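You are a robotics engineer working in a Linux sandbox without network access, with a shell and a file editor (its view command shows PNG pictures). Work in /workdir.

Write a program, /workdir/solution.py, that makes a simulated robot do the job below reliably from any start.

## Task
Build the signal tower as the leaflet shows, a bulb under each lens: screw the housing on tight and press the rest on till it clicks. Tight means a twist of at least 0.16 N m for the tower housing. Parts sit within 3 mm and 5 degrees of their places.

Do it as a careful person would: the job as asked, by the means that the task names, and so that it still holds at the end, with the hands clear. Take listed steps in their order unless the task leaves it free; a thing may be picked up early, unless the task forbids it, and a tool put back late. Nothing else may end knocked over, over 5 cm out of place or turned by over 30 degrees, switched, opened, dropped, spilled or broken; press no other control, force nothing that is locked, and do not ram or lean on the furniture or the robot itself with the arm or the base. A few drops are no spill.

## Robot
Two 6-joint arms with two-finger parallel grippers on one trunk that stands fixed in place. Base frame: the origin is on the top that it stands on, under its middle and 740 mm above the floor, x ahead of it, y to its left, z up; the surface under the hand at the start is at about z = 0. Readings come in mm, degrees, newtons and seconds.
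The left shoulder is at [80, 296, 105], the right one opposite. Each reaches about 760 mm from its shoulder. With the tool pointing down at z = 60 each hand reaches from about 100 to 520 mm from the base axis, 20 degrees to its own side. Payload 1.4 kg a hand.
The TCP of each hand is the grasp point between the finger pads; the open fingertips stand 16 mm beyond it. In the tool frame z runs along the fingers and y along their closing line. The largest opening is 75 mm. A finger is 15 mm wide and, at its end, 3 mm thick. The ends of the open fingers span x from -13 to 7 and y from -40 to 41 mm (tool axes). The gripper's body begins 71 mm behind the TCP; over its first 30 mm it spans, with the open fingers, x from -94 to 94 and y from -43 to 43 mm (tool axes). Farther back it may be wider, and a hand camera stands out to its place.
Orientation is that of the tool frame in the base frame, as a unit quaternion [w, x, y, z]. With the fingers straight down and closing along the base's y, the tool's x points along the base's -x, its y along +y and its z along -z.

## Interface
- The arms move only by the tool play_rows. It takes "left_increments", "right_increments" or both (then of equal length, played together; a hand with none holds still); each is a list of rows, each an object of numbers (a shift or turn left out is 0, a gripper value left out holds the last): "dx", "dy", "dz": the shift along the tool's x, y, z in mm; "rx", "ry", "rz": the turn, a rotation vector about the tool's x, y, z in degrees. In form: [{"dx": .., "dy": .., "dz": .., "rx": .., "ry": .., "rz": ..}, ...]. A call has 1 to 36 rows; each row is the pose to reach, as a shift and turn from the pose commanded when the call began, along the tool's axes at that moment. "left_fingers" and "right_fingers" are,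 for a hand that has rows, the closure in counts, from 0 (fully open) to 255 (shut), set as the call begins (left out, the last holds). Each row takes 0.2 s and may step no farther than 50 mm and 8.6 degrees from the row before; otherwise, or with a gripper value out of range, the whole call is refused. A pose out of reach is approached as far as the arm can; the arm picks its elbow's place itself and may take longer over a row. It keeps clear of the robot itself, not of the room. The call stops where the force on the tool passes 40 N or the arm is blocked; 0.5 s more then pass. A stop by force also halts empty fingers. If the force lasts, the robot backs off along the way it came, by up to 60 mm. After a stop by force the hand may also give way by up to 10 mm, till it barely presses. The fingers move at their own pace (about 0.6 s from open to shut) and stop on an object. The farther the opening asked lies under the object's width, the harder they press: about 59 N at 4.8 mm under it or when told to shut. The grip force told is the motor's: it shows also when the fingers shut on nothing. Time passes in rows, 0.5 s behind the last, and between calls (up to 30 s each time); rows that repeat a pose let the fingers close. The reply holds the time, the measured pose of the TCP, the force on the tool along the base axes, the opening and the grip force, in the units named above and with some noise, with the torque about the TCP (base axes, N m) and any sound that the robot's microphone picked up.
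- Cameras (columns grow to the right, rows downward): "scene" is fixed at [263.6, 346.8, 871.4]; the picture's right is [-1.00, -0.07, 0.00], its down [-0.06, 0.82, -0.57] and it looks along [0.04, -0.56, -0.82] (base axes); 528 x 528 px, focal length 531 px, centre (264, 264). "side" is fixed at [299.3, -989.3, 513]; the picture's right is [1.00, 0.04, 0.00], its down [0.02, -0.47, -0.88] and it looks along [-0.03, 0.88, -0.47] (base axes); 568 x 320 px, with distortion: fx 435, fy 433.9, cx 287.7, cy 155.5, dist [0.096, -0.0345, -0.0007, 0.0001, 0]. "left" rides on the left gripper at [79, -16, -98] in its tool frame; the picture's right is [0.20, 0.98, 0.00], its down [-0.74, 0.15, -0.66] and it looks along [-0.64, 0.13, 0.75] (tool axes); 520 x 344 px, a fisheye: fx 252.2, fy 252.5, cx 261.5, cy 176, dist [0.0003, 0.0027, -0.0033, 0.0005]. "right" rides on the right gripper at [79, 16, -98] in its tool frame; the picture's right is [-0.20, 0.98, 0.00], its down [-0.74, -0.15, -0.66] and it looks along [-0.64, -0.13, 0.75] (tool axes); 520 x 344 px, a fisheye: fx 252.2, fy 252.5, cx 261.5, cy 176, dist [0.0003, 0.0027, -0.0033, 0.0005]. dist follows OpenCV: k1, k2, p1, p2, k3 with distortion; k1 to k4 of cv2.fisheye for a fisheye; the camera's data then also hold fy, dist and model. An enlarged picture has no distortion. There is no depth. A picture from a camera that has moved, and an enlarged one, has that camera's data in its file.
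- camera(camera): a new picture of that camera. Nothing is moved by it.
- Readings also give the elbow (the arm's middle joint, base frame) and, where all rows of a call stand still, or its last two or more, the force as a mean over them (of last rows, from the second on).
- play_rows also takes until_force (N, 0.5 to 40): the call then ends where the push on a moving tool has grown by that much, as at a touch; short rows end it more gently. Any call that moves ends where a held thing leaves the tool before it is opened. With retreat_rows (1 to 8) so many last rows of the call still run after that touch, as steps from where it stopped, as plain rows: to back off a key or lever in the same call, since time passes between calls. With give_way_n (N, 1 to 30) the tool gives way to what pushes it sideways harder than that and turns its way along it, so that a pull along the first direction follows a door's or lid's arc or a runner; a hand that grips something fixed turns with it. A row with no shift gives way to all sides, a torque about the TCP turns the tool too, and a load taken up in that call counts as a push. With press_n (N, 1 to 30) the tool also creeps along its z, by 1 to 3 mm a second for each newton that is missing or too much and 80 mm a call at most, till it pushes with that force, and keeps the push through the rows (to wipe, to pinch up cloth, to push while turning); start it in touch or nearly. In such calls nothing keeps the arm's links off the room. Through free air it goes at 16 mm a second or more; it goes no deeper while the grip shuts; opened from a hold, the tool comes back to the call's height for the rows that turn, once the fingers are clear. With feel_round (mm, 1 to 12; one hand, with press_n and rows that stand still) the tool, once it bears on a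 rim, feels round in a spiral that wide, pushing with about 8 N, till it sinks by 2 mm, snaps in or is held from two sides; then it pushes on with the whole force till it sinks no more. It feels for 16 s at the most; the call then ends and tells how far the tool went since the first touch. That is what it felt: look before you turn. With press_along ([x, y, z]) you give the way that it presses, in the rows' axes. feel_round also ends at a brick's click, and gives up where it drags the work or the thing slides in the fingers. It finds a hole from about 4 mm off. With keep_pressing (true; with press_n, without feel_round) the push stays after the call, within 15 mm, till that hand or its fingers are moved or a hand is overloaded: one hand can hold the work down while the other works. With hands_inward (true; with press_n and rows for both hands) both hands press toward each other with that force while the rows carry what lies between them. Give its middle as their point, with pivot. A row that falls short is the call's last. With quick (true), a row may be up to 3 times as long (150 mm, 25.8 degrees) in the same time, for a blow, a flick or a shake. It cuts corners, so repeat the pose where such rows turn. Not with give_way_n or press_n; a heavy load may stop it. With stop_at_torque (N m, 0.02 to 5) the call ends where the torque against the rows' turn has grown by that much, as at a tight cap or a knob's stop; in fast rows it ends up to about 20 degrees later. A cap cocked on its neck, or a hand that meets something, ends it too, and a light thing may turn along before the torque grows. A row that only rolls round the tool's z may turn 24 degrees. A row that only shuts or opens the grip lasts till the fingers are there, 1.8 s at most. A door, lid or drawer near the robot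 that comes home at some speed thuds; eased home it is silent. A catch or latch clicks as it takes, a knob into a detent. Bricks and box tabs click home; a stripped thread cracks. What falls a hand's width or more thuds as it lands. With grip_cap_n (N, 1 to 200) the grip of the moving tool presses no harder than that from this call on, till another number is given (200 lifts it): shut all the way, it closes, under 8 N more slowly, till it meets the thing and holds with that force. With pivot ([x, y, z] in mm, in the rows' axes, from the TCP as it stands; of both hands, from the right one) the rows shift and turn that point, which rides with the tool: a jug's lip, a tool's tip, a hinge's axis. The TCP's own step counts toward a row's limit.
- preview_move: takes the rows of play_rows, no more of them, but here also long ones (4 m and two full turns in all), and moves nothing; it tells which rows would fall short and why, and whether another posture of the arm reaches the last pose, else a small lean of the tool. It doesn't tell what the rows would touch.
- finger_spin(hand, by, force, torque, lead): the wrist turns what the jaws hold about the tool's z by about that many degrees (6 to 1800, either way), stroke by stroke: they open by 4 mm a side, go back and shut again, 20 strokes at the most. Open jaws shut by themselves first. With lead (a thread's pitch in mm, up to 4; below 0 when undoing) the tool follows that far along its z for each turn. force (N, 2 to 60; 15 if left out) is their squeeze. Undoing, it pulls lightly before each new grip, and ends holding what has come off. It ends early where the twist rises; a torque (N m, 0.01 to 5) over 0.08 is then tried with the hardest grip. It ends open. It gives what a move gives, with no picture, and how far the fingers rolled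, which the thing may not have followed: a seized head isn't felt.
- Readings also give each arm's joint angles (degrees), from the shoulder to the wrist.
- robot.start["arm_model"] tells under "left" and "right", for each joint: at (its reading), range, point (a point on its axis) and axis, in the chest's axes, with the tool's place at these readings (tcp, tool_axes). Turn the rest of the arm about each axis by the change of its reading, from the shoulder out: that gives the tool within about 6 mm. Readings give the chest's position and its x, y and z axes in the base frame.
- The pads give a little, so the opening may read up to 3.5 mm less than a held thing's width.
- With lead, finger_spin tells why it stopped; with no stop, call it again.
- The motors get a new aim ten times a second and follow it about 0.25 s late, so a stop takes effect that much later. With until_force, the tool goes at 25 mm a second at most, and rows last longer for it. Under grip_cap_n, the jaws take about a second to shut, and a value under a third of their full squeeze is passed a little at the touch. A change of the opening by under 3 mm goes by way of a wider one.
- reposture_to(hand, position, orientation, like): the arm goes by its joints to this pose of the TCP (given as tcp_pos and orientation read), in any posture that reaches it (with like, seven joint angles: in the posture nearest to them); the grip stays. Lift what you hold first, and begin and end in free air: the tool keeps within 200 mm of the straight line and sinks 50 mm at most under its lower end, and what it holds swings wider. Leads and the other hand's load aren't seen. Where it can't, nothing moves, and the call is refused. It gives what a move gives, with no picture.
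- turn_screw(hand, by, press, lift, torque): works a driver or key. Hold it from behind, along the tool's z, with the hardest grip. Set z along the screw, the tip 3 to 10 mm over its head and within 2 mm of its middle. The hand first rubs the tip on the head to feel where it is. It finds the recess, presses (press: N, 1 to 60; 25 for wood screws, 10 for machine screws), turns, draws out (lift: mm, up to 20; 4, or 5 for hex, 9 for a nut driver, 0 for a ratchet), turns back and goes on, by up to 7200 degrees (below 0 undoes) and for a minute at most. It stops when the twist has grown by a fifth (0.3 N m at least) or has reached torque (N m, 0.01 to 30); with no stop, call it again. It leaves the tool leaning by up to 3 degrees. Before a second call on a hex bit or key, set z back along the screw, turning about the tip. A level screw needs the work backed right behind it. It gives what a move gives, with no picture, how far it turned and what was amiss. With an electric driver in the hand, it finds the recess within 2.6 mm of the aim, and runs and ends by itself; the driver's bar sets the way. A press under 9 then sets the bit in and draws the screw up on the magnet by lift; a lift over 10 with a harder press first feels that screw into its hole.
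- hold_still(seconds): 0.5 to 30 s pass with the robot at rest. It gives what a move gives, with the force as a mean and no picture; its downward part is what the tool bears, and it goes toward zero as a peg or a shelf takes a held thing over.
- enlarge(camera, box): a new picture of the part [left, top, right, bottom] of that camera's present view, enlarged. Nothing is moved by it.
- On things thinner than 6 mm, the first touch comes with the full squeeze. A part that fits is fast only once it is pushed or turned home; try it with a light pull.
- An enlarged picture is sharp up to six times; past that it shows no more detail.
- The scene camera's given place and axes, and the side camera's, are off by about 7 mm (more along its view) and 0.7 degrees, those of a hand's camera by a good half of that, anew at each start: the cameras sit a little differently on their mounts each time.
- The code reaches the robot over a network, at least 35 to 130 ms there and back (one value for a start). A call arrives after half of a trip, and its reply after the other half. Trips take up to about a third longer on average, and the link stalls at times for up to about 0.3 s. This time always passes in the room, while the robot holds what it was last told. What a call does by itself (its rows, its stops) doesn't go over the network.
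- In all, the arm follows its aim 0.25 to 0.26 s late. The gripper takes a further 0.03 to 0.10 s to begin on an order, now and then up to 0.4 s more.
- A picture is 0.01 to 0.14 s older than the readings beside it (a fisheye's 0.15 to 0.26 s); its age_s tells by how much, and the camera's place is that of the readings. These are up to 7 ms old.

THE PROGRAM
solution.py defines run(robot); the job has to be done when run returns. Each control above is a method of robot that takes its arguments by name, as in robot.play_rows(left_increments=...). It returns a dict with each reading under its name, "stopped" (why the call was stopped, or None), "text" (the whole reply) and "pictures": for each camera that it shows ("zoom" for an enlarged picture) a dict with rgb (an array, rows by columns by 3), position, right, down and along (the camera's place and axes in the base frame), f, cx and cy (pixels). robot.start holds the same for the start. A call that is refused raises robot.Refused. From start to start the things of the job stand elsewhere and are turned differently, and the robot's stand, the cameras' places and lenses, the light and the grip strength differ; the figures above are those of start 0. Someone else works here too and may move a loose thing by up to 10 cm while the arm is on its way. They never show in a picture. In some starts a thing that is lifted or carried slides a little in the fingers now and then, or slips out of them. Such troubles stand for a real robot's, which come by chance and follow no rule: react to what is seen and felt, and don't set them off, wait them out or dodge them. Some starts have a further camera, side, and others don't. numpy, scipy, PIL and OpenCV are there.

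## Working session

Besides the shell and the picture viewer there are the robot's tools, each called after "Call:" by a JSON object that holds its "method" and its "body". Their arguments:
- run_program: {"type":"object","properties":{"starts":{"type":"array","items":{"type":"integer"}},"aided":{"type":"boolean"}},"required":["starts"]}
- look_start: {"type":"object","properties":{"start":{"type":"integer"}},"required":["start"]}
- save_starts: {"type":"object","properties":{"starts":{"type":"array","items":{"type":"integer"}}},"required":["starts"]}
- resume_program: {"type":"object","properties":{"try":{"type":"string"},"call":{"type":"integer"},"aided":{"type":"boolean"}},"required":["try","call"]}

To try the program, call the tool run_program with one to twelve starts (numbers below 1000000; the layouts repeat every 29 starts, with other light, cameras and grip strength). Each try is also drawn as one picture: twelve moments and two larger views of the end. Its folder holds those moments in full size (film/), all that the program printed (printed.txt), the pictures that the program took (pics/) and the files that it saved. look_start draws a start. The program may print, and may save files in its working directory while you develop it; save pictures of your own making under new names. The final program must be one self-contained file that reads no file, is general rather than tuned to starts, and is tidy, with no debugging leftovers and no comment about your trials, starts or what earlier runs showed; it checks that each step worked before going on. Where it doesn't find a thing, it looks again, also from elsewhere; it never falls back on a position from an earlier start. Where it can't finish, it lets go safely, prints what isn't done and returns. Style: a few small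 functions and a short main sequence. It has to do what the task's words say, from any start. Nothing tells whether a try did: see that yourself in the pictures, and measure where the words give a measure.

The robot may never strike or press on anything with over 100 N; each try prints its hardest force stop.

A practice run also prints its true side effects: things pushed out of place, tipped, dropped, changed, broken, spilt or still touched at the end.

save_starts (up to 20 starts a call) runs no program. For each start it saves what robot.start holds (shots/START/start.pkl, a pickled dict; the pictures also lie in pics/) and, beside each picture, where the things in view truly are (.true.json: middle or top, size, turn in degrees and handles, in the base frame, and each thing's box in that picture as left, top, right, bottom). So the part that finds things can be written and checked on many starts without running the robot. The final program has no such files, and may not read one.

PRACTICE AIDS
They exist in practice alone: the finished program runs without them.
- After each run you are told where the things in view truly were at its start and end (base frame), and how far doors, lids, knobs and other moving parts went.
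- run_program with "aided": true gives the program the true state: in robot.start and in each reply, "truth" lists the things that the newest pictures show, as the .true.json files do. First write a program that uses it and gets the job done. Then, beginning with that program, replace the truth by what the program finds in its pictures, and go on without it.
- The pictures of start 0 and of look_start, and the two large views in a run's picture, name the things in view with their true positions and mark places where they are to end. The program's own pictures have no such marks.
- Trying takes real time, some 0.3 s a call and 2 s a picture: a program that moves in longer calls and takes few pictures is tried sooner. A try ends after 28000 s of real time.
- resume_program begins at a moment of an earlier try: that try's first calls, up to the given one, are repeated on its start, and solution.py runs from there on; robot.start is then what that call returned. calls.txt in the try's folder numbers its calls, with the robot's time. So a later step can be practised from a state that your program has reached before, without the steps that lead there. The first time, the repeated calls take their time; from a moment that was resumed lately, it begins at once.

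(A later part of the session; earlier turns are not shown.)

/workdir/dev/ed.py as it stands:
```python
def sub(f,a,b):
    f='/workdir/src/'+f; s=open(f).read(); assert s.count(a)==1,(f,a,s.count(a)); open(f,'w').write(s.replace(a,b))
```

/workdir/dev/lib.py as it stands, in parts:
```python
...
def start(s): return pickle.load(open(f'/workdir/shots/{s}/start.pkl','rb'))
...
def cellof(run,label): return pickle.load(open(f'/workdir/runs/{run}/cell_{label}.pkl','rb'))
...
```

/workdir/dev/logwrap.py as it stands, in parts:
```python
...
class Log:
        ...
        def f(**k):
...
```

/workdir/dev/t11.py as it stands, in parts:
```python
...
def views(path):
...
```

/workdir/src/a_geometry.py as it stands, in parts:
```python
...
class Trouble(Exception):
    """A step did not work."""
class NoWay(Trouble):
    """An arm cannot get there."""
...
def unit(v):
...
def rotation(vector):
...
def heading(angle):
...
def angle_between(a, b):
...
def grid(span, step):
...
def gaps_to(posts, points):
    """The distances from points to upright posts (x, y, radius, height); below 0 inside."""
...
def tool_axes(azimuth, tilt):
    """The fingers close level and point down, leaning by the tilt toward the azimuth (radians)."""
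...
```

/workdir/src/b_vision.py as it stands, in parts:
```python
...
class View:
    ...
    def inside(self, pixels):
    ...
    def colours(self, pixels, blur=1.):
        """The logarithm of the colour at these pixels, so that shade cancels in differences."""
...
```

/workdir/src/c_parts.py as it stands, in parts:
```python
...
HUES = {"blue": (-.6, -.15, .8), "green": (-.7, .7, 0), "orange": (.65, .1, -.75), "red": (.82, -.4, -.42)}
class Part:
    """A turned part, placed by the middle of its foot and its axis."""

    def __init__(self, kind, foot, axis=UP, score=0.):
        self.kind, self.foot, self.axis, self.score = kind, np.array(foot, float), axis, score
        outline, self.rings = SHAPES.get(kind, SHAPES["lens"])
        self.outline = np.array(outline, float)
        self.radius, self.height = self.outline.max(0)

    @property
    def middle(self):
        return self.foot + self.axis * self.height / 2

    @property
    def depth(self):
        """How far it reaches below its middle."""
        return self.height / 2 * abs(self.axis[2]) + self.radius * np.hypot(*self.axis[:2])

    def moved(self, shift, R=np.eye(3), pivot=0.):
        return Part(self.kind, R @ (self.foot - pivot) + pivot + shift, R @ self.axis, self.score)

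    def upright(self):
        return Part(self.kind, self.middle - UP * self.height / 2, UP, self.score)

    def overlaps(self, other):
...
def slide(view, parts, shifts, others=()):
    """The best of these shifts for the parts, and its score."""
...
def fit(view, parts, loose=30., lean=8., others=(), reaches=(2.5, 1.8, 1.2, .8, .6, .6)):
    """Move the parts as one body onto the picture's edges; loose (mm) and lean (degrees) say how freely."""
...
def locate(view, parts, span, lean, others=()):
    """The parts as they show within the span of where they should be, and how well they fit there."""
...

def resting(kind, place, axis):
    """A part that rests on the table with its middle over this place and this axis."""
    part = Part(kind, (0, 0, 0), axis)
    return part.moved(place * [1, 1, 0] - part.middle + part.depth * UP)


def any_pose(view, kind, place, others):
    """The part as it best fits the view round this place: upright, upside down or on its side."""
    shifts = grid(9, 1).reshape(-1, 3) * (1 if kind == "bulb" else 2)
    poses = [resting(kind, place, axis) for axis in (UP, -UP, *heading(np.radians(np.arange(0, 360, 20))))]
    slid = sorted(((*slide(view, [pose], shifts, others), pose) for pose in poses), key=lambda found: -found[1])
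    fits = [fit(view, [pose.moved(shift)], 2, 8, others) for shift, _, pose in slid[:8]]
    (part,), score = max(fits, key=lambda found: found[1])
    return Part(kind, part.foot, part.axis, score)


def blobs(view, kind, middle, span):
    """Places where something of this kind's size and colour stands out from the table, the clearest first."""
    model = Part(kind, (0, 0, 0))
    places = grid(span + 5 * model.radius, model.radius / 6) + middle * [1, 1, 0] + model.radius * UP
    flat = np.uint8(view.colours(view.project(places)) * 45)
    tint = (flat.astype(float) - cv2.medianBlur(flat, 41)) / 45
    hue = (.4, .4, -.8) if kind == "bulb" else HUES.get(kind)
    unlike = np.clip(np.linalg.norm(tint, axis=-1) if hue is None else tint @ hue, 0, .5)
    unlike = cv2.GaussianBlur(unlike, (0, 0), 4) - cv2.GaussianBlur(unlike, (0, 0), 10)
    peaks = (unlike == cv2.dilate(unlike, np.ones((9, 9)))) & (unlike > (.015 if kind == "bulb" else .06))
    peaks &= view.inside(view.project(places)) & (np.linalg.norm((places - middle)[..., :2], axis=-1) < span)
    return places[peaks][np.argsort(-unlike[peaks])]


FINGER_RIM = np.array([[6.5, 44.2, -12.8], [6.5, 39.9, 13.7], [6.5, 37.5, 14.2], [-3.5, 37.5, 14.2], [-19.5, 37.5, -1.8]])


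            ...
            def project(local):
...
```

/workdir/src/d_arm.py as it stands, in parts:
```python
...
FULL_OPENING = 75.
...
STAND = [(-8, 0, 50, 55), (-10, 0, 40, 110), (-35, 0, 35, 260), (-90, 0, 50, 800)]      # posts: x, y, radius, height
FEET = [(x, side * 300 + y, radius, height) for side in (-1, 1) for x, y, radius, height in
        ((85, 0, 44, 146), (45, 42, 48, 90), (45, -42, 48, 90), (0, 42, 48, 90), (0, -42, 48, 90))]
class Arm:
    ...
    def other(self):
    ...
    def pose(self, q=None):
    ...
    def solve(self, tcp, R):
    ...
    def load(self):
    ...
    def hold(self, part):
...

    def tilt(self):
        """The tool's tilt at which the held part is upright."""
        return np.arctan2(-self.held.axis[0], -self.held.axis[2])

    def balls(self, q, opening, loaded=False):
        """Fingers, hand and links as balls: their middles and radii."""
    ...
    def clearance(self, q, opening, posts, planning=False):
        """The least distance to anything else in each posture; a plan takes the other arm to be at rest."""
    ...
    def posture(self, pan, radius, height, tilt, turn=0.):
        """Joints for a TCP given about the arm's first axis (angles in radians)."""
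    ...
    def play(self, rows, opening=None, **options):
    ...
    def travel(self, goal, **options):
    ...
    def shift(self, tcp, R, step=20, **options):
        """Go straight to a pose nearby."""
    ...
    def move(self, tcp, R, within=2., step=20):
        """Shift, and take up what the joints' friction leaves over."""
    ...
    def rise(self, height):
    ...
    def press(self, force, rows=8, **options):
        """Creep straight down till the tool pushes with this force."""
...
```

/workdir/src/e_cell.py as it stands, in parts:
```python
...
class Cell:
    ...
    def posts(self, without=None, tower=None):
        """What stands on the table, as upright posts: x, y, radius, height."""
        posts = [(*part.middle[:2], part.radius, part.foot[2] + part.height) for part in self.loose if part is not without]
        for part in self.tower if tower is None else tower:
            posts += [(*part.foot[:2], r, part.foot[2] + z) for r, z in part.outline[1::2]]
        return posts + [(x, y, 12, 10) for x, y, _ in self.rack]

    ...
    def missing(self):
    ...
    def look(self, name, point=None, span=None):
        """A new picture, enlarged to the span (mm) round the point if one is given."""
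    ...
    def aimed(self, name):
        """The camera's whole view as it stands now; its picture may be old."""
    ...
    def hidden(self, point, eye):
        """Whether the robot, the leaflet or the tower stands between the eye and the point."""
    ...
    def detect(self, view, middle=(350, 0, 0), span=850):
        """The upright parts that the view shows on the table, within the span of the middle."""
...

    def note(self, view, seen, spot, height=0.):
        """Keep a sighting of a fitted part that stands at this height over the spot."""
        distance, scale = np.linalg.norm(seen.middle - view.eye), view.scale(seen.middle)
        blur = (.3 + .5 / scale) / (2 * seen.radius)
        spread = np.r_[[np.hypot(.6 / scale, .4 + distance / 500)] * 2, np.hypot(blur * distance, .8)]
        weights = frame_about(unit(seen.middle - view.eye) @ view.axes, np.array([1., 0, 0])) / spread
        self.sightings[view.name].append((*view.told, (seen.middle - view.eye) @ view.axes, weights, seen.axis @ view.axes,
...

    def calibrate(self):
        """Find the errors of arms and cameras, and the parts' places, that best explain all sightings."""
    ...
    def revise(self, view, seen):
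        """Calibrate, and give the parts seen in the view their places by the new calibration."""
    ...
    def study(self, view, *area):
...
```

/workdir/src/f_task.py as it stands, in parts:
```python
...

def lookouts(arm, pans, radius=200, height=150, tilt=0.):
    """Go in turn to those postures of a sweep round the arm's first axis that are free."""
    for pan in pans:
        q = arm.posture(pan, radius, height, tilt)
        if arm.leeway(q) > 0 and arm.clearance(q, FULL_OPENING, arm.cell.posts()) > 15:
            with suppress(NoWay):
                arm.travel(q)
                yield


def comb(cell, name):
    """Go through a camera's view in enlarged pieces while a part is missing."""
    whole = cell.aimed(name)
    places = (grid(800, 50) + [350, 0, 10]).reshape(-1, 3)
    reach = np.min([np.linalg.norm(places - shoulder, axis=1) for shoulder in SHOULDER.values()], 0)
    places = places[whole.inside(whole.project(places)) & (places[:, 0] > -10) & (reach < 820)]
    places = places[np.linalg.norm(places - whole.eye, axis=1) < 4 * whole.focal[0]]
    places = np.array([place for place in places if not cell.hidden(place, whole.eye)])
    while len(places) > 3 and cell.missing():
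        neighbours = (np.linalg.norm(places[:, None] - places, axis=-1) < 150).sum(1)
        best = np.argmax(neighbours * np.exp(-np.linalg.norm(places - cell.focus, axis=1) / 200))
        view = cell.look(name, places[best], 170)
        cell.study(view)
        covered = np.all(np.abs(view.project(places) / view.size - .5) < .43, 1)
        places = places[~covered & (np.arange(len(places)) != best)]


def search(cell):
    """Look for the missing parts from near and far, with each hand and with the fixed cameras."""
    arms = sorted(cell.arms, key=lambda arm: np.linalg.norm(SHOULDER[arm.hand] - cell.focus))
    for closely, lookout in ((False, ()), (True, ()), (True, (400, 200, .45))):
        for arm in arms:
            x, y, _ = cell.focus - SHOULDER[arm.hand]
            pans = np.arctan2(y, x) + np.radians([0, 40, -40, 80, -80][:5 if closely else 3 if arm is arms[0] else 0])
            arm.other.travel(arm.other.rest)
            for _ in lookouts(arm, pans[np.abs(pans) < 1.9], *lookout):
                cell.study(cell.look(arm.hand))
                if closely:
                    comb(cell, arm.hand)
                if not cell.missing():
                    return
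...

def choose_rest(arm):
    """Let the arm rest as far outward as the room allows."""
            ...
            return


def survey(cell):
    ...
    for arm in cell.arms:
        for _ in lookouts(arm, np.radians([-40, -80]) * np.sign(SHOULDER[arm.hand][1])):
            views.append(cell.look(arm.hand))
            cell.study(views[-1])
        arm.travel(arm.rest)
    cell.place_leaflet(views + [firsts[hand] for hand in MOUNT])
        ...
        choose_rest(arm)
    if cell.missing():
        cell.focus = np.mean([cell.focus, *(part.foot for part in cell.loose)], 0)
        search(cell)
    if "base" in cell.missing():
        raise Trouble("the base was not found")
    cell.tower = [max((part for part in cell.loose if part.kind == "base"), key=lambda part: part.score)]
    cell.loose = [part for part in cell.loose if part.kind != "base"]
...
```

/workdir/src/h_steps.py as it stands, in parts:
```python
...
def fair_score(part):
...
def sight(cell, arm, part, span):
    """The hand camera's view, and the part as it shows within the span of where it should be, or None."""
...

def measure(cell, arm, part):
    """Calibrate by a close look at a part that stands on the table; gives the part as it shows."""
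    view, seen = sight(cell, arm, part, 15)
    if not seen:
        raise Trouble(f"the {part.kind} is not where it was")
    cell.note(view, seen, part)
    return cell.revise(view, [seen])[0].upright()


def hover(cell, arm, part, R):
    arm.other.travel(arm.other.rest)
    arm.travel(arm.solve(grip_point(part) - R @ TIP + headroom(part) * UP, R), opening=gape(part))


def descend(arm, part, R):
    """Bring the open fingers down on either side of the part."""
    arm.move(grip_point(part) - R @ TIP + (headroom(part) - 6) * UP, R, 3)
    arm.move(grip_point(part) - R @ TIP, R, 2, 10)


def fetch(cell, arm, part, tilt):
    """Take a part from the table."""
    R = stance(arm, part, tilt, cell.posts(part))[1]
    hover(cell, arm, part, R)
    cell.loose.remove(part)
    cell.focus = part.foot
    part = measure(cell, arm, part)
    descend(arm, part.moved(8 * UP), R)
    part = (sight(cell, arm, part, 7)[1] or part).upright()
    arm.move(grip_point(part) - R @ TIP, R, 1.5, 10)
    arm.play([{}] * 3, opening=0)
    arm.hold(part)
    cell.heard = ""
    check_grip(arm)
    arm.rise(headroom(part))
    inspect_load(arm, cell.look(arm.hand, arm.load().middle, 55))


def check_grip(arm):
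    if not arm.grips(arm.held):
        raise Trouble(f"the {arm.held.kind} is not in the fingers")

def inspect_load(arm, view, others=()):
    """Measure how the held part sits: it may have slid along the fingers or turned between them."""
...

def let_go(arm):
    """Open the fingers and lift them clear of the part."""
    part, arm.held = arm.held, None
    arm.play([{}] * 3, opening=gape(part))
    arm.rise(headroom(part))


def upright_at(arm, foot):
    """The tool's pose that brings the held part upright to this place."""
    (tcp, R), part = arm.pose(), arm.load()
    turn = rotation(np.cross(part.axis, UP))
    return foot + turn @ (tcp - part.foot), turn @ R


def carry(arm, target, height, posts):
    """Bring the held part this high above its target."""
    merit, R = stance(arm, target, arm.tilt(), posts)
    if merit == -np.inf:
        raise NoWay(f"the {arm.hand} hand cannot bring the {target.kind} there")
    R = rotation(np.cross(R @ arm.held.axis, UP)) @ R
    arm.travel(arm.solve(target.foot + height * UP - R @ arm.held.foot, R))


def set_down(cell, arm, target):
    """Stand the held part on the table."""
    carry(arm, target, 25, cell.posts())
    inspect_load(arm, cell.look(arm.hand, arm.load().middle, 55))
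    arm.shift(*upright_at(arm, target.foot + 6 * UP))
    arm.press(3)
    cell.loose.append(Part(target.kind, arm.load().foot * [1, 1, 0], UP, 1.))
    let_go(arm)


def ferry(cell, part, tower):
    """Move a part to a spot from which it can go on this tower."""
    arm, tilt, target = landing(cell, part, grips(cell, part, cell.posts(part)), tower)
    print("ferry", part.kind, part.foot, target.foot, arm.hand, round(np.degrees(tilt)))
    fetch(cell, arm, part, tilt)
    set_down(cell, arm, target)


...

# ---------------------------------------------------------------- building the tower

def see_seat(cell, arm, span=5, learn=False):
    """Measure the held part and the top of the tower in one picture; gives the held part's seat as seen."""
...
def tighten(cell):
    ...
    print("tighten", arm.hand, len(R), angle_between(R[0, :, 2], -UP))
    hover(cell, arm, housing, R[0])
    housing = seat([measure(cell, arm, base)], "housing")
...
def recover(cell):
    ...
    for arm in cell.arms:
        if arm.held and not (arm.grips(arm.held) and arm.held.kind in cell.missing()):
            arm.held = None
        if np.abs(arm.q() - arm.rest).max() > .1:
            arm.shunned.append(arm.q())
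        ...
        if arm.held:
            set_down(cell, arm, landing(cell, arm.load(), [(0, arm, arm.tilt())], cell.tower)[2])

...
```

```bash
cd /workdir; cp -r src /tmp/src_025; cd dev; python3 - <<'E'
from ed import sub
# ---- parts
sub('c_parts.py','''    def upright(self):
        return Part(self.kind, self.middle - UP * self.height / 2, UP, self.score)
''','''    def pointing(self, axis):
        return Part(self.kind, self.middle - axis * self.height / 2, axis, self.score)

    def settled(self):
        return self.pointing(UP) if self.axis[2] > .99 else self
''')
sub('c_parts.py','''    def moved(self''','''    @property
    def fallen(self):
        return self.axis[2] < .85

    def moved(self''')
s=open('../src/c_parts.py').read()
a=s.index('def resting'); b=s.index('FINGER_RIM =')
s=s[:a]+'''def resting(kind, place, axis):
    """A part with this axis that rests on this place."""
    part = Part(kind, (0, 0, 0), axis)
    return part.moved(place - part.middle + part.depth * UP)


def any_pose(view, kind, place, others):
    """The part as it best fits the view round this place: upright, upside down or on its side."""
    shifts = grid(9, 1).reshape(-1, 3) * (1 if kind == "bulb" else 2)
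    poses = [resting(kind, place, axis) for axis in (UP, -UP, *heading(np.radians(np.arange(0, 360, 20))))]
    slid = sorted(((*slide(view, [pose], shifts, others), pose) for pose in poses), key=lambda found: -found[1])
    (part,), _ = max((fit(view, [pose.moved(shift)], 2, 8, others) for shift, _, pose in slid[:8]), key=lambda f: f[1])
    (part,), score = max((locate(view, [part.pointing(way * part.axis)], 4, 8, others) for way in (1, -1)), key=lambda f: f[1])
    return Part(kind, part.foot, part.axis, score).settled()


def blobs(view, kind, middle, span):
    """Places on the table where something of this kind's size and colour stands out, the clearest first."""
    radius = Part(kind, middle).radius
    places = grid(span + 5 * radius, radius / 6) + middle * [1, 1, 0]
    pixels = view.project(places + radius * UP)
    flat = np.uint8(view.colours(pixels) * 45)
    tint = (flat.astype(float) - cv2.medianBlur(flat, 41)) / 45
    hue = (.4, .4, -.8) if kind == "bulb" else HUES.get(kind)
    unlike = np.clip(np.linalg.norm(tint, axis=-1) if hue is None else tint @ hue, 0, .5)
    unlike = cv2.GaussianBlur(unlike, (0, 0), 4) - cv2.GaussianBlur(unlike, (0, 0), 10)
    peaks = (unlike == cv2.dilate(unlike, np.ones((9, 9)))) & (unlike > (.015 if kind == "bulb" else .06))
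    peaks &= view.inside(pixels) & (np.linalg.norm((places - middle)[..., :2], axis=-1) < span)
    return list(places[peaks][np.argsort(-unlike[peaks])])


'''+s[b:]
open('../src/c_parts.py','w').write(s)
# ---- arm
sub('d_arm.py','''    def tilt(self):
        """The tool's tilt at which the held part is upright."""
        return np.arctan2(-self.held.axis[0], -self.held.axis[2])

''','')
# ---- cell
sub('e_cell.py','''        posts = [(*part.middle[:2], part.radius, part.foot[2] + part.height) for part in self.loose if part is not without]
''','''        posts = [(*part.middle[:2], part.radius + part.height / 5 * part.fallen, part.middle[2] + part.depth)
                 for part in self.loose if part is not without]
''')
sub('e_cell.py','''    def note(self''','''    def suspects(self, view, kind, places):
        """What may be a part of this kind at these places, however it lies, and is not in the map; the likeliest first."""
        places = [place for place in places if gaps_to(self.posts(), place + 10 * UP).min() > -2 or place[2] > 0]
        found = [any_pose(view, kind, place, self.tower) for place in places if not self.hidden(place + 25 * UP, view.eye)]
        return sorted((part for part in found if part.score > .52 and not any(map(part.overlaps, self.loose))),
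                      key=lambda part: -part.score)

    def note(self''')
# ---- task
s=open('../src/f_task.py').read()
a=s.index('def lookouts'); b=s.index('def choose_rest')
s=s[:a]+'''def lookouts(arm, pans, radius=200, height=150, tilt=0.):
    """The hand camera's views from those postures of a sweep round the arm's first axis that are free."""
    for pan in pans:
        q = arm.posture(pan, radius, height, tilt)
        if arm.leeway(q) > 0 and arm.clearance(q, FULL_OPENING, arm.cell.posts()) > 15:
            with suppress(NoWay):
                arm.travel(q, opening=FULL_OPENING)
                yield arm.cell.look(arm.hand)


def comb(cell, name):
    """A camera's view in enlarged pieces."""
    whole = cell.aimed(name)
    places = (grid(800, 50) + [350, 0, 10]).reshape(-1, 3)
    reach = np.min([np.linalg.norm(places - shoulder, axis=1) for shoulder in SHOULDER.values()], 0)
    places = places[whole.inside(whole.project(places)) & (places[:, 0] > -10) & (reach < 820)]
    places = places[np.linalg.norm(places - whole.eye, axis=1) < 4 * whole.focal[0]]
    places = np.array([place for place in places if not cell.hidden(place, whole.eye)])
    while len(places) > 3:
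        neighbours = (np.linalg.norm(places[:, None] - places, axis=-1) < 150).sum(1)
        best = np.argmax(neighbours * np.exp(-np.linalg.norm(places - cell.focus, axis=1) / 200))
        view = cell.look(name, places[best], 170)
        yield view
        covered = np.all(np.abs(view.project(places) / view.size - .5) < .43, 1)
        places = places[~covered & (np.arange(len(places)) != best)]


def outlooks(cell):
    """Ever more views of the table, from near and far, with each hand and with the fixed cameras."""
    arms = sorted(cell.arms, key=lambda arm: np.linalg.norm(SHOULDER[arm.hand] - cell.focus))
    for closely, lookout in ((False, ()), (True, ()), (True, (400, 200, .45))):
        for arm in arms:
            x, y, _ = cell.focus - SHOULDER[arm.hand]
            pans = np.arctan2(y, x) + np.radians([0, 40, -40, 80, -80][:5 if closely else 3 if arm is arms[0] else 1])
            arm.other.travel(arm.other.rest)
            for view in lookouts(arm, pans[np.abs(pans) < 1.9], *lookout):
                yield view
                yield from comb(cell, arm.hand) if closely else []
        for name in [name for name in cell.whole if name not in MOUNT and not closely]:
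            yield from comb(cell, name)


'''+s[b:]
open('../src/f_task.py','w').write(s)
sub('f_task.py','''        for _ in lookouts(arm, np.radians([-40, -80]) * np.sign(SHOULDER[arm.hand][1])):
            views.append(cell.look(arm.hand))
            cell.study(views[-1])
''','''        for view in lookouts(arm, np.radians([-40, -80]) * np.sign(SHOULDER[arm.hand][1])):
            views.append(view)
            cell.study(view)
''')
sub('f_task.py','''    if cell.missing():
        cell.focus = np.mean([cell.focus, *(part.foot for part in cell.loose)], 0)
        search(cell)
''','''    cell.focus = np.mean([cell.focus, *(part.foot for part in cell.loose)], 0)
    more = outlooks(cell)
    while cell.missing() and (view := next(more, None)):
        cell.study(view)
''')
E
cat > ../src/g_plan.py <<'E'

# ---------------------------------------------------------------- choosing grips

TIP = np.array([0., 0., 12.])       # the point between the fingertips that a part's axis runs through
GRIP_HEIGHT = {"cap": 7.5, "buzzer": 13}
SOCKET_DEPTH = 6.6
TOWER_TILTS = np.radians([0, 8, 15, 22, 28, 35])
TILTS = np.r_[np.radians([-30, -20, -10]), TOWER_TILTS, np.radians([42, 50])]
AZIMUTHS = np.radians(np.arange(0, 360, 10))


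def gape(part):
    return min(2 * part.radius + 22, FULL_OPENING)


def grip_point(part):
    return part.foot + GRIP_HEIGHT.get(part.kind, 18) * part.axis + 2 * part.fallen * UP


def seat(tower, kind):
    """A part of this kind in its place on top of the tower."""
    top = [part for part in tower if part.kind != "bulb"][-1]
    return Part(kind, top.foot + top.axis * (top.height - SOCKET_DEPTH if kind == "bulb" else top.outline[2, 1] + .2), top.axis)


def headroom(part):
    """How far the hand rises to get its fingertips well over the part."""
    return part.middle[2] + part.depth - grip_point(part)[2] + 22


def steadiest(axis):
    """For a part held with this axis: the tool's tilt that puts it down steadily and most upright, and how well."""
    tilts = np.linspace(TILTS[0], TILTS[-1], 81)
    leans = angle_between((tool_axes(0, tilts) @ axis[..., None, :, None])[..., 0], UP)
    faults = leans + 3 * np.abs((leans + 45) % 90 - 45)
    return tilts[faults.argmin(-1)], faults.min(-1)


def approaches(arm, part, tilt, posts):
    """For each azimuth: the merit of coming down on the part from there, and the tool's axes."""
    along = np.arctan2(part.axis[1], part.axis[0]) + np.array([0, np.pi])
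    R = tool_axes(AZIMUTHS if abs(part.axis[2]) > .7 else along, tilt)
    q = arm.solve(grip_point(part) - R @ TIP + np.linspace(0, headroom(part), 3)[:, None, None] * UP, R)
    leeway = arm.leeway(q).min(0)
    merits, free = np.full(len(R), -np.inf), leeway > 0
    if free.any():
        gaps = arm.clearance(q[:, free], gape(part), posts, planning=True).min(0)
        sight_lines = np.linspace(grip_point(part) + R[free] @ (MOUNT[arm.hand][0] - TIP) + 15 * UP, part.middle, 10)
        costs = 40 / np.maximum(gaps, .01) + 15 / leeway[free] + 2 * q[0, free, 5] ** 2 + 8 * (tilt - .38) ** 2
        costs += 6 * np.any(gaps_to(posts, sight_lines) < 4, (0, 2)) + steadiest(part.axis @ R[free])[1] / 2
        costs += sum(20 * np.exp(-10 * dot(q[1, free] - bad, q[1, free] - bad)) for bad in arm.shunned)
        merits[free] = np.where(gaps > 2.5, -costs, -np.inf)
    return merits, R


def grips(cell, part, posts, tilts=TILTS):
    """The ways to take a part, the best first: merit, arm and the tool's axes."""
    ways = []
    for arm in cell.arms:
        for merits, R in (approaches(arm, part, tilt, posts) for tilt in tilts):
            ways.append((merits.max(), arm, R[merits.argmax()]))
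    return sorted((way for way in ways if way[0] > -np.inf), key=lambda way: -way[0])


def delivery(arm, axis, target, posts):
    """The best way to bring a part held with this axis to the target: its merit and the tool's axes."""
    tilt, fault = steadiest(axis)
    merits, R = approaches(arm, target, tilt, posts)
    for tilt in TILTS[[0, -1]] if fault > 85 else []:       # it will not stand yet: leave room to turn it on
        merits += approaches(arm, target.moved(-7 * UP), tilt, posts)[0] / 3
    return merits.max(), R[merits.argmax()]


def best_grip(ways, part, target, posts):
    """Of these ways to take a part, the best to bring it to the target with, or None."""
    ways = [(merit + delivery(arm, part.axis @ R, target, posts)[0], arm, R) for merit, arm, R in ways]
    return max((way for way in ways if way[0] > -np.inf), key=lambda way: way[0], default=None)


def grip_for_tower(cell, part, tower, without=None):
    """The best way to put a part straight on this tower, or None."""
    ways = [] if part.fallen else grips(cell, part, cell.posts(without or part, tower), TOWER_TILTS)
    return best_grip(ways, part, seat(tower, part.kind), cell.posts(without or part, []))


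def free_spots(cell, part):
    """Places of bare table with room round them, the nearest and roomiest first."""
    spots = (grid(480, 30) + [330, 0, 0]).reshape(-1, 3)
    spots = spots[cKDTree(cell.cluttered).query(spots)[0] > part.radius + 20]
    spots = spots[np.linalg.norm(spots - cell.tower[0].foot, axis=1) > 135]
    posts = np.array([*cell.posts(part), *STAND, *FEET])
    room = (np.linalg.norm(spots[:, None, :2] - posts[:, :2], axis=-1) - posts[:, 2]).min(1) - part.radius
    order = np.argsort(np.linalg.norm(spots - part.foot, axis=1) - 4 * np.minimum(room, 60))
    return spots[order[room[order] > 22]]


def landing(cell, part, ways, tower):
    """Arm and tool's axes out of these ways, and a spot on the table from which the part can go on this tower."""
    plans = []
    for spot in free_spots(cell, part) if ways else []:
        target = Part(part.kind, spot)
        way = best_grip(ways[:8], part, target, cell.posts(part))
        onward = way and grip_for_tower(cell, target, tower, part)
        if onward:
            plans.append((way[0] + onward[0] - len(plans) / 4, *way[1:], target))
        if len(plans) == (24 if part.fallen else 8):
            break
    if not plans:
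        raise NoWay(f"the {part.kind} at {part.foot[:2].round()} cannot be brought within reach of the tower")
    return max(plans, key=lambda plan: plan[0])[1:]


def widest_stroke(cell):
    """The arm and the tool's axes for the widest free clockwise turn of the housing, up to half a turn."""
    strokes = []
    for arm in cell.arms:
        for tilt in TOWER_TILTS:
            merits, R = (np.concatenate([a, a])[::-1] for a in approaches(arm, cell.tower[1], tilt, cell.posts(tower=[])))
            for count in range(4, 20):
                worst = np.lib.stride_tricks.sliding_window_view(merits, count).min(1)
                strokes.append((worst.max() + 1.5 * count - 20 * tilt, arm, R[worst.argmax():][:count]))
    merit, arm, R = max(strokes, key=lambda stroke: stroke[0])
    if merit == -np.inf:
        raise NoWay("there is no room to turn the housing")
    return arm, R


def in_turn(cell, kind):
    """The loose parts of a kind: a fallen one first, then those near the tower, before it grows in their way."""
    parts = sorted((part for part in cell.loose if part.kind == kind), key=lambda part: -part.score)
    wanted = ORDER[len(cell.tower) - 1:].count(kind)
    return sorted(parts[:wanted], key=lambda part: (not part.fallen, np.linalg.norm(part.foot - cell.tower[0].foot)))
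E
python3 - <<'E'
from ed import sub
s=open('../src/h_steps.py').read()
a=s.index('def measure'); b=s.index('def check_grip')
s=s[:a]+'''def measure(cell, arm, part):
    """The part as a close look shows it; one that stands on the table also serves to calibrate."""
    view, seen = sight(cell, arm, part, 15)
    if not seen:
        raise Trouble(f"the {part.kind} is not where it was")
    if seen.axis[2] > .99 and abs(part.foot[2]) < 2.5:
        cell.note(view, seen, part)
        seen, = cell.revise(view, [seen])
    return seen.settled()


def hover(arm, part, R, opening):
    arm.other.travel(arm.other.rest)
    arm.travel(arm.solve(grip_point(part) - R @ TIP + headroom(part) * UP, R), opening=opening)


def examine(cell, kind, place):
    """Look closely at a place, and enter the part in the map if it is there."""
    above = Part(kind, place + 20 * UP)
    for _, arm, R in grips(cell, above, cell.posts())[:1]:
        before = {arm: arm.q(), arm.other: arm.other.q()}
        hover(arm, above, R, FULL_OPENING)
        view = cell.look(arm.hand, place + 15 * UP, 65)
        found = cell.suspects(view, kind, [place] + blobs(view, kind, place, 35 * (place[2] == 0))[:2])[:1]
        print("  examine", kind, place, [(p.middle, p.axis, p.score) for p in found])
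        cell.loose += [part for part in found if part.score > fair_score(part) + .07]
        for arm in before if kind in cell.missing() else []:
            arm.travel(before[arm])


def search(cell, kind):
    """Find a part that was moved or has fallen, be it on top of the tower."""
    if np.hypot(*(cell.focus - cell.tower[0].foot)[:2]) < 45:
        examine(cell, kind, seat(cell.tower, kind).foot + 3 * UP)
    more, tried = outlooks(cell), [cell.focus + 9e3]
    while kind in cell.missing() and (view := next(more, None)):
        found = [part for part in cell.detect(view) if part.kind == kind and not any(map(part.overlaps, cell.loose))]
        found += cell.suspects(view, kind, blobs(view, kind, cell.focus, 200 + 20 * min(len(tried), 10))[:10])[:2]
        print("  search", view.name, [(p.middle.round(), round(p.score, 2)) for p in found])
        for place in [part.middle * [1, 1, 0] for part in found]:
            if kind in cell.missing() and np.sum(np.linalg.norm(tried - place, axis=1) < 25) < 1:
                tried.append(place)
                examine(cell, kind, place)


def descend(arm, part, R):
    """Bring the open fingers down on either side of the part."""
    arm.move(grip_point(part) - R @ TIP + (headroom(part) - 6) * UP, R, 3)
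    arm.move(grip_point(part) - R @ TIP, R, 2, 10)


def fetch(cell, arm, part, R):
    """Take a part with the tool's axes as given."""
    hover(arm, part, R, gape(part))
    cell.loose.remove(part)
    cell.focus = part.middle * [1, 1, 0]
    part = measure(cell, arm, part)
    descend(arm, part.moved(8 * UP), R)
    part = (sight(cell, arm, part, 7)[1] or part).settled()
    arm.move(grip_point(part) - R @ TIP, R, 1.5, 10)
    arm.play([{}] * 3, opening=0)
    arm.hold(part.pointing(unit(part.axis - R[:, 1] * (part.axis @ R[:, 1]))))
    cell.heard = ""
    check_grip(arm)
    arm.rise(headroom(part))
    inspect_load(arm, cell.look(arm.hand, arm.load().middle, 55))


'''+s[b:]
a=s.index('def let_go'); b=s.index('# ---------------------------------------------------------------- building')
s=s[:a]+'''def let_go(arm):
    """Open the fingers and lift them clear of the part."""
    part, arm.held = arm.load(), None
    arm.play([{}] * 3, opening=gape(part))
    arm.rise(headroom(part))


def held_over(arm, place, R):
    """The TCP at which, with these axes, the held part just touches this place."""
    part = arm.held.moved(0, R)
    return place + part.depth * UP - part.middle


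def carry(arm, target, height, posts):
    """Bring the held part this high above its target."""
    merit, R = delivery(arm, arm.held.axis, target, posts)
    if merit == -np.inf:
        raise NoWay(f"the {arm.hand} hand cannot bring the {target.kind} there")
    arm.travel(arm.solve(held_over(arm, target.foot + height * UP, R), R))


def set_down(cell, arm, target):
    """Put the held part on the table, as near to upright as the hand can."""
    carry(arm, target, 25, cell.posts())
    inspect_load(arm, cell.look(arm.hand, arm.load().middle, 55))
    x, y, _ = arm.pose()[1][:, 1]
    R = tool_axes(np.arctan2(-x, y), steadiest(arm.held.axis)[0])
    arm.shift(held_over(arm, target.foot + 6 * UP, R), R)
    arm.press(3)
    part = arm.load()
    axis = unit(part.axis * ([0, 0, 1] if abs(part.axis[2]) > .7 else [1, 1, 0]))
    cell.loose.append(resting(part.kind, part.middle * [1, 1, 0], axis))
    let_go(arm)


def ferry(cell, part, tower):
    """Move a part to a spot from which it can go on this tower, and turn a fallen one toward upright."""
    arm, R, target = landing(cell, part, grips(cell, part, cell.posts(part)), tower)
    print("ferry", part.kind, part.foot, part.axis, target.foot, arm.hand, np.degrees(steadiest(R[2])[0]).round(), np.degrees(steadiest(part.axis @ R)[0]).round())
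    fetch(cell, arm, part, R)
    set_down(cell, arm, target)


def take(cell, kind):
    """Get a part of this kind into a hand that can put it on the tower."""
    for least_merit in (-16, -20, -25, -30, -np.inf):
        if kind in cell.missing():
            search(cell, kind)
        if kind in cell.missing():
            raise NoWay(f"a {kind} was not found")
        parts = in_turn(cell, kind)
        for part in [] if parts[0].fallen else parts:
            way = grip_for_tower(cell, part, cell.tower)
            if way and way[0] > least_merit:
                print("take", kind, part.foot, way[1].hand, np.degrees(steadiest(way[2][2])[0]).round(), round(way[0], 1))
                fetch(cell, way[1], part, way[2])
                return way[1]
        with suppress(NoWay):
            ferry(cell, parts[0], cell.tower)
    raise NoWay(f"no hand can bring the {kind} to the tower")


'''+s[b:]
s=s.replace('''def see_seat(''','''def upright_at(arm, foot):
    """The tool's pose that brings the held part upright to this place."""
    (tcp, R), part = arm.pose(), arm.load()
    turn = rotation(np.cross(part.axis, UP))
    return foot + turn @ (tcp - part.foot), turn @ R


def see_seat(''')
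open('../src/h_steps.py','w').write(s)
sub('h_steps.py','hover(cell, arm, housing, R[0])','hover(arm, housing, R[0], gape(housing))')
sub('h_steps.py','''        if arm.held and not (arm.grips(arm.held) and arm.held.kind in cell.missing()):
            arm.held = None
''','''        if arm.held and not (arm.grips(arm.held) and arm.held.kind in cell.missing()):
            cell.focus, arm.held = arm.load().middle * [1, 1, 0], None
''')
sub('h_steps.py','[(0, arm, arm.tilt())]','[(0, arm, arm.pose()[1])]')
E
cat > t49.py <<'E'
from lib import *
class Rb: start=start(2)
cell=cellof('025_start2','00'); cell.robot=Rb
for p in cell.loose+cell.tower: p.__init__(p.kind,p.foot,p.axis,p.score)
rs=np.random.RandomState(0)
for p in list(cell.loose):
    for axis in (UP,-UP,heading(rs.uniform(0,6.3))):
        part=resting(p.kind,p.foot,axis); i=cell.loose.index(p); cell.loose[i]=part; t0=time.time(); out=[]
        for _ in range(4):
            w=grip_for_tower(cell,part,cell.tower)
            if w: out.append(f'take {w[1].hand[0]}{np.degrees(steadiest(w[2][2])[0]):.0f} {w[0]:.0f}'); break
            try: arm,R,target=landing(cell,part,grips(cell,part,cell.posts(part)),cell.tower)
            except NoWay: out.append('NOWAY'); break
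            m,R2=delivery(arm,part.axis@R,target,cell.posts(part)); a=R2@(part.axis@R)
            out.append(f'{arm.hand[0]}{np.degrees(steadiest(R[2])[0]):.0f}>{np.degrees(steadiest(R2[2])[0]):.0f} lean {angle_between(a,UP):.0f} {m:.0f}')
            part=cell.loose[i]=resting(p.kind,target.foot,unit(a*([0,0,1] if abs(a[2])>.7 else [1,1,0])))
        cell.loose[i]=p; print(p.kind,p.foot[:2].round(),axis.round(1),out,f'{time.time()-t0:.0f}s')
E
python3 t49.py
```

```text
Still running in the background as job /tmp/bash_jobs.1000/40ab3cdb964b (pid 6143).
```

```bash
J=/tmp/bash_jobs.1000/40ab3cdb964b; cat $J/rc 2>/dev/null; tail -c 3000 $J/stdout; tail -c 2000 $J/stderr; ps aux | grep python | head; wc -l /workdir/src/*.py
```

```text
agent     6174  0.0  0.0   4320  2636 ?        S    04:18   0:00 grep python
  156 /workdir/src/a_geometry.py
  129 /workdir/src/b_vision.py
  255 /workdir/src/c_parts.py
  184 /workdir/src/d_arm.py
  209 /workdir/src/e_cell.py
   81 /workdir/src/f_task.py
  132 /workdir/src/g_plan.py
  340 /workdir/src/h_steps.py
 1486 total
```

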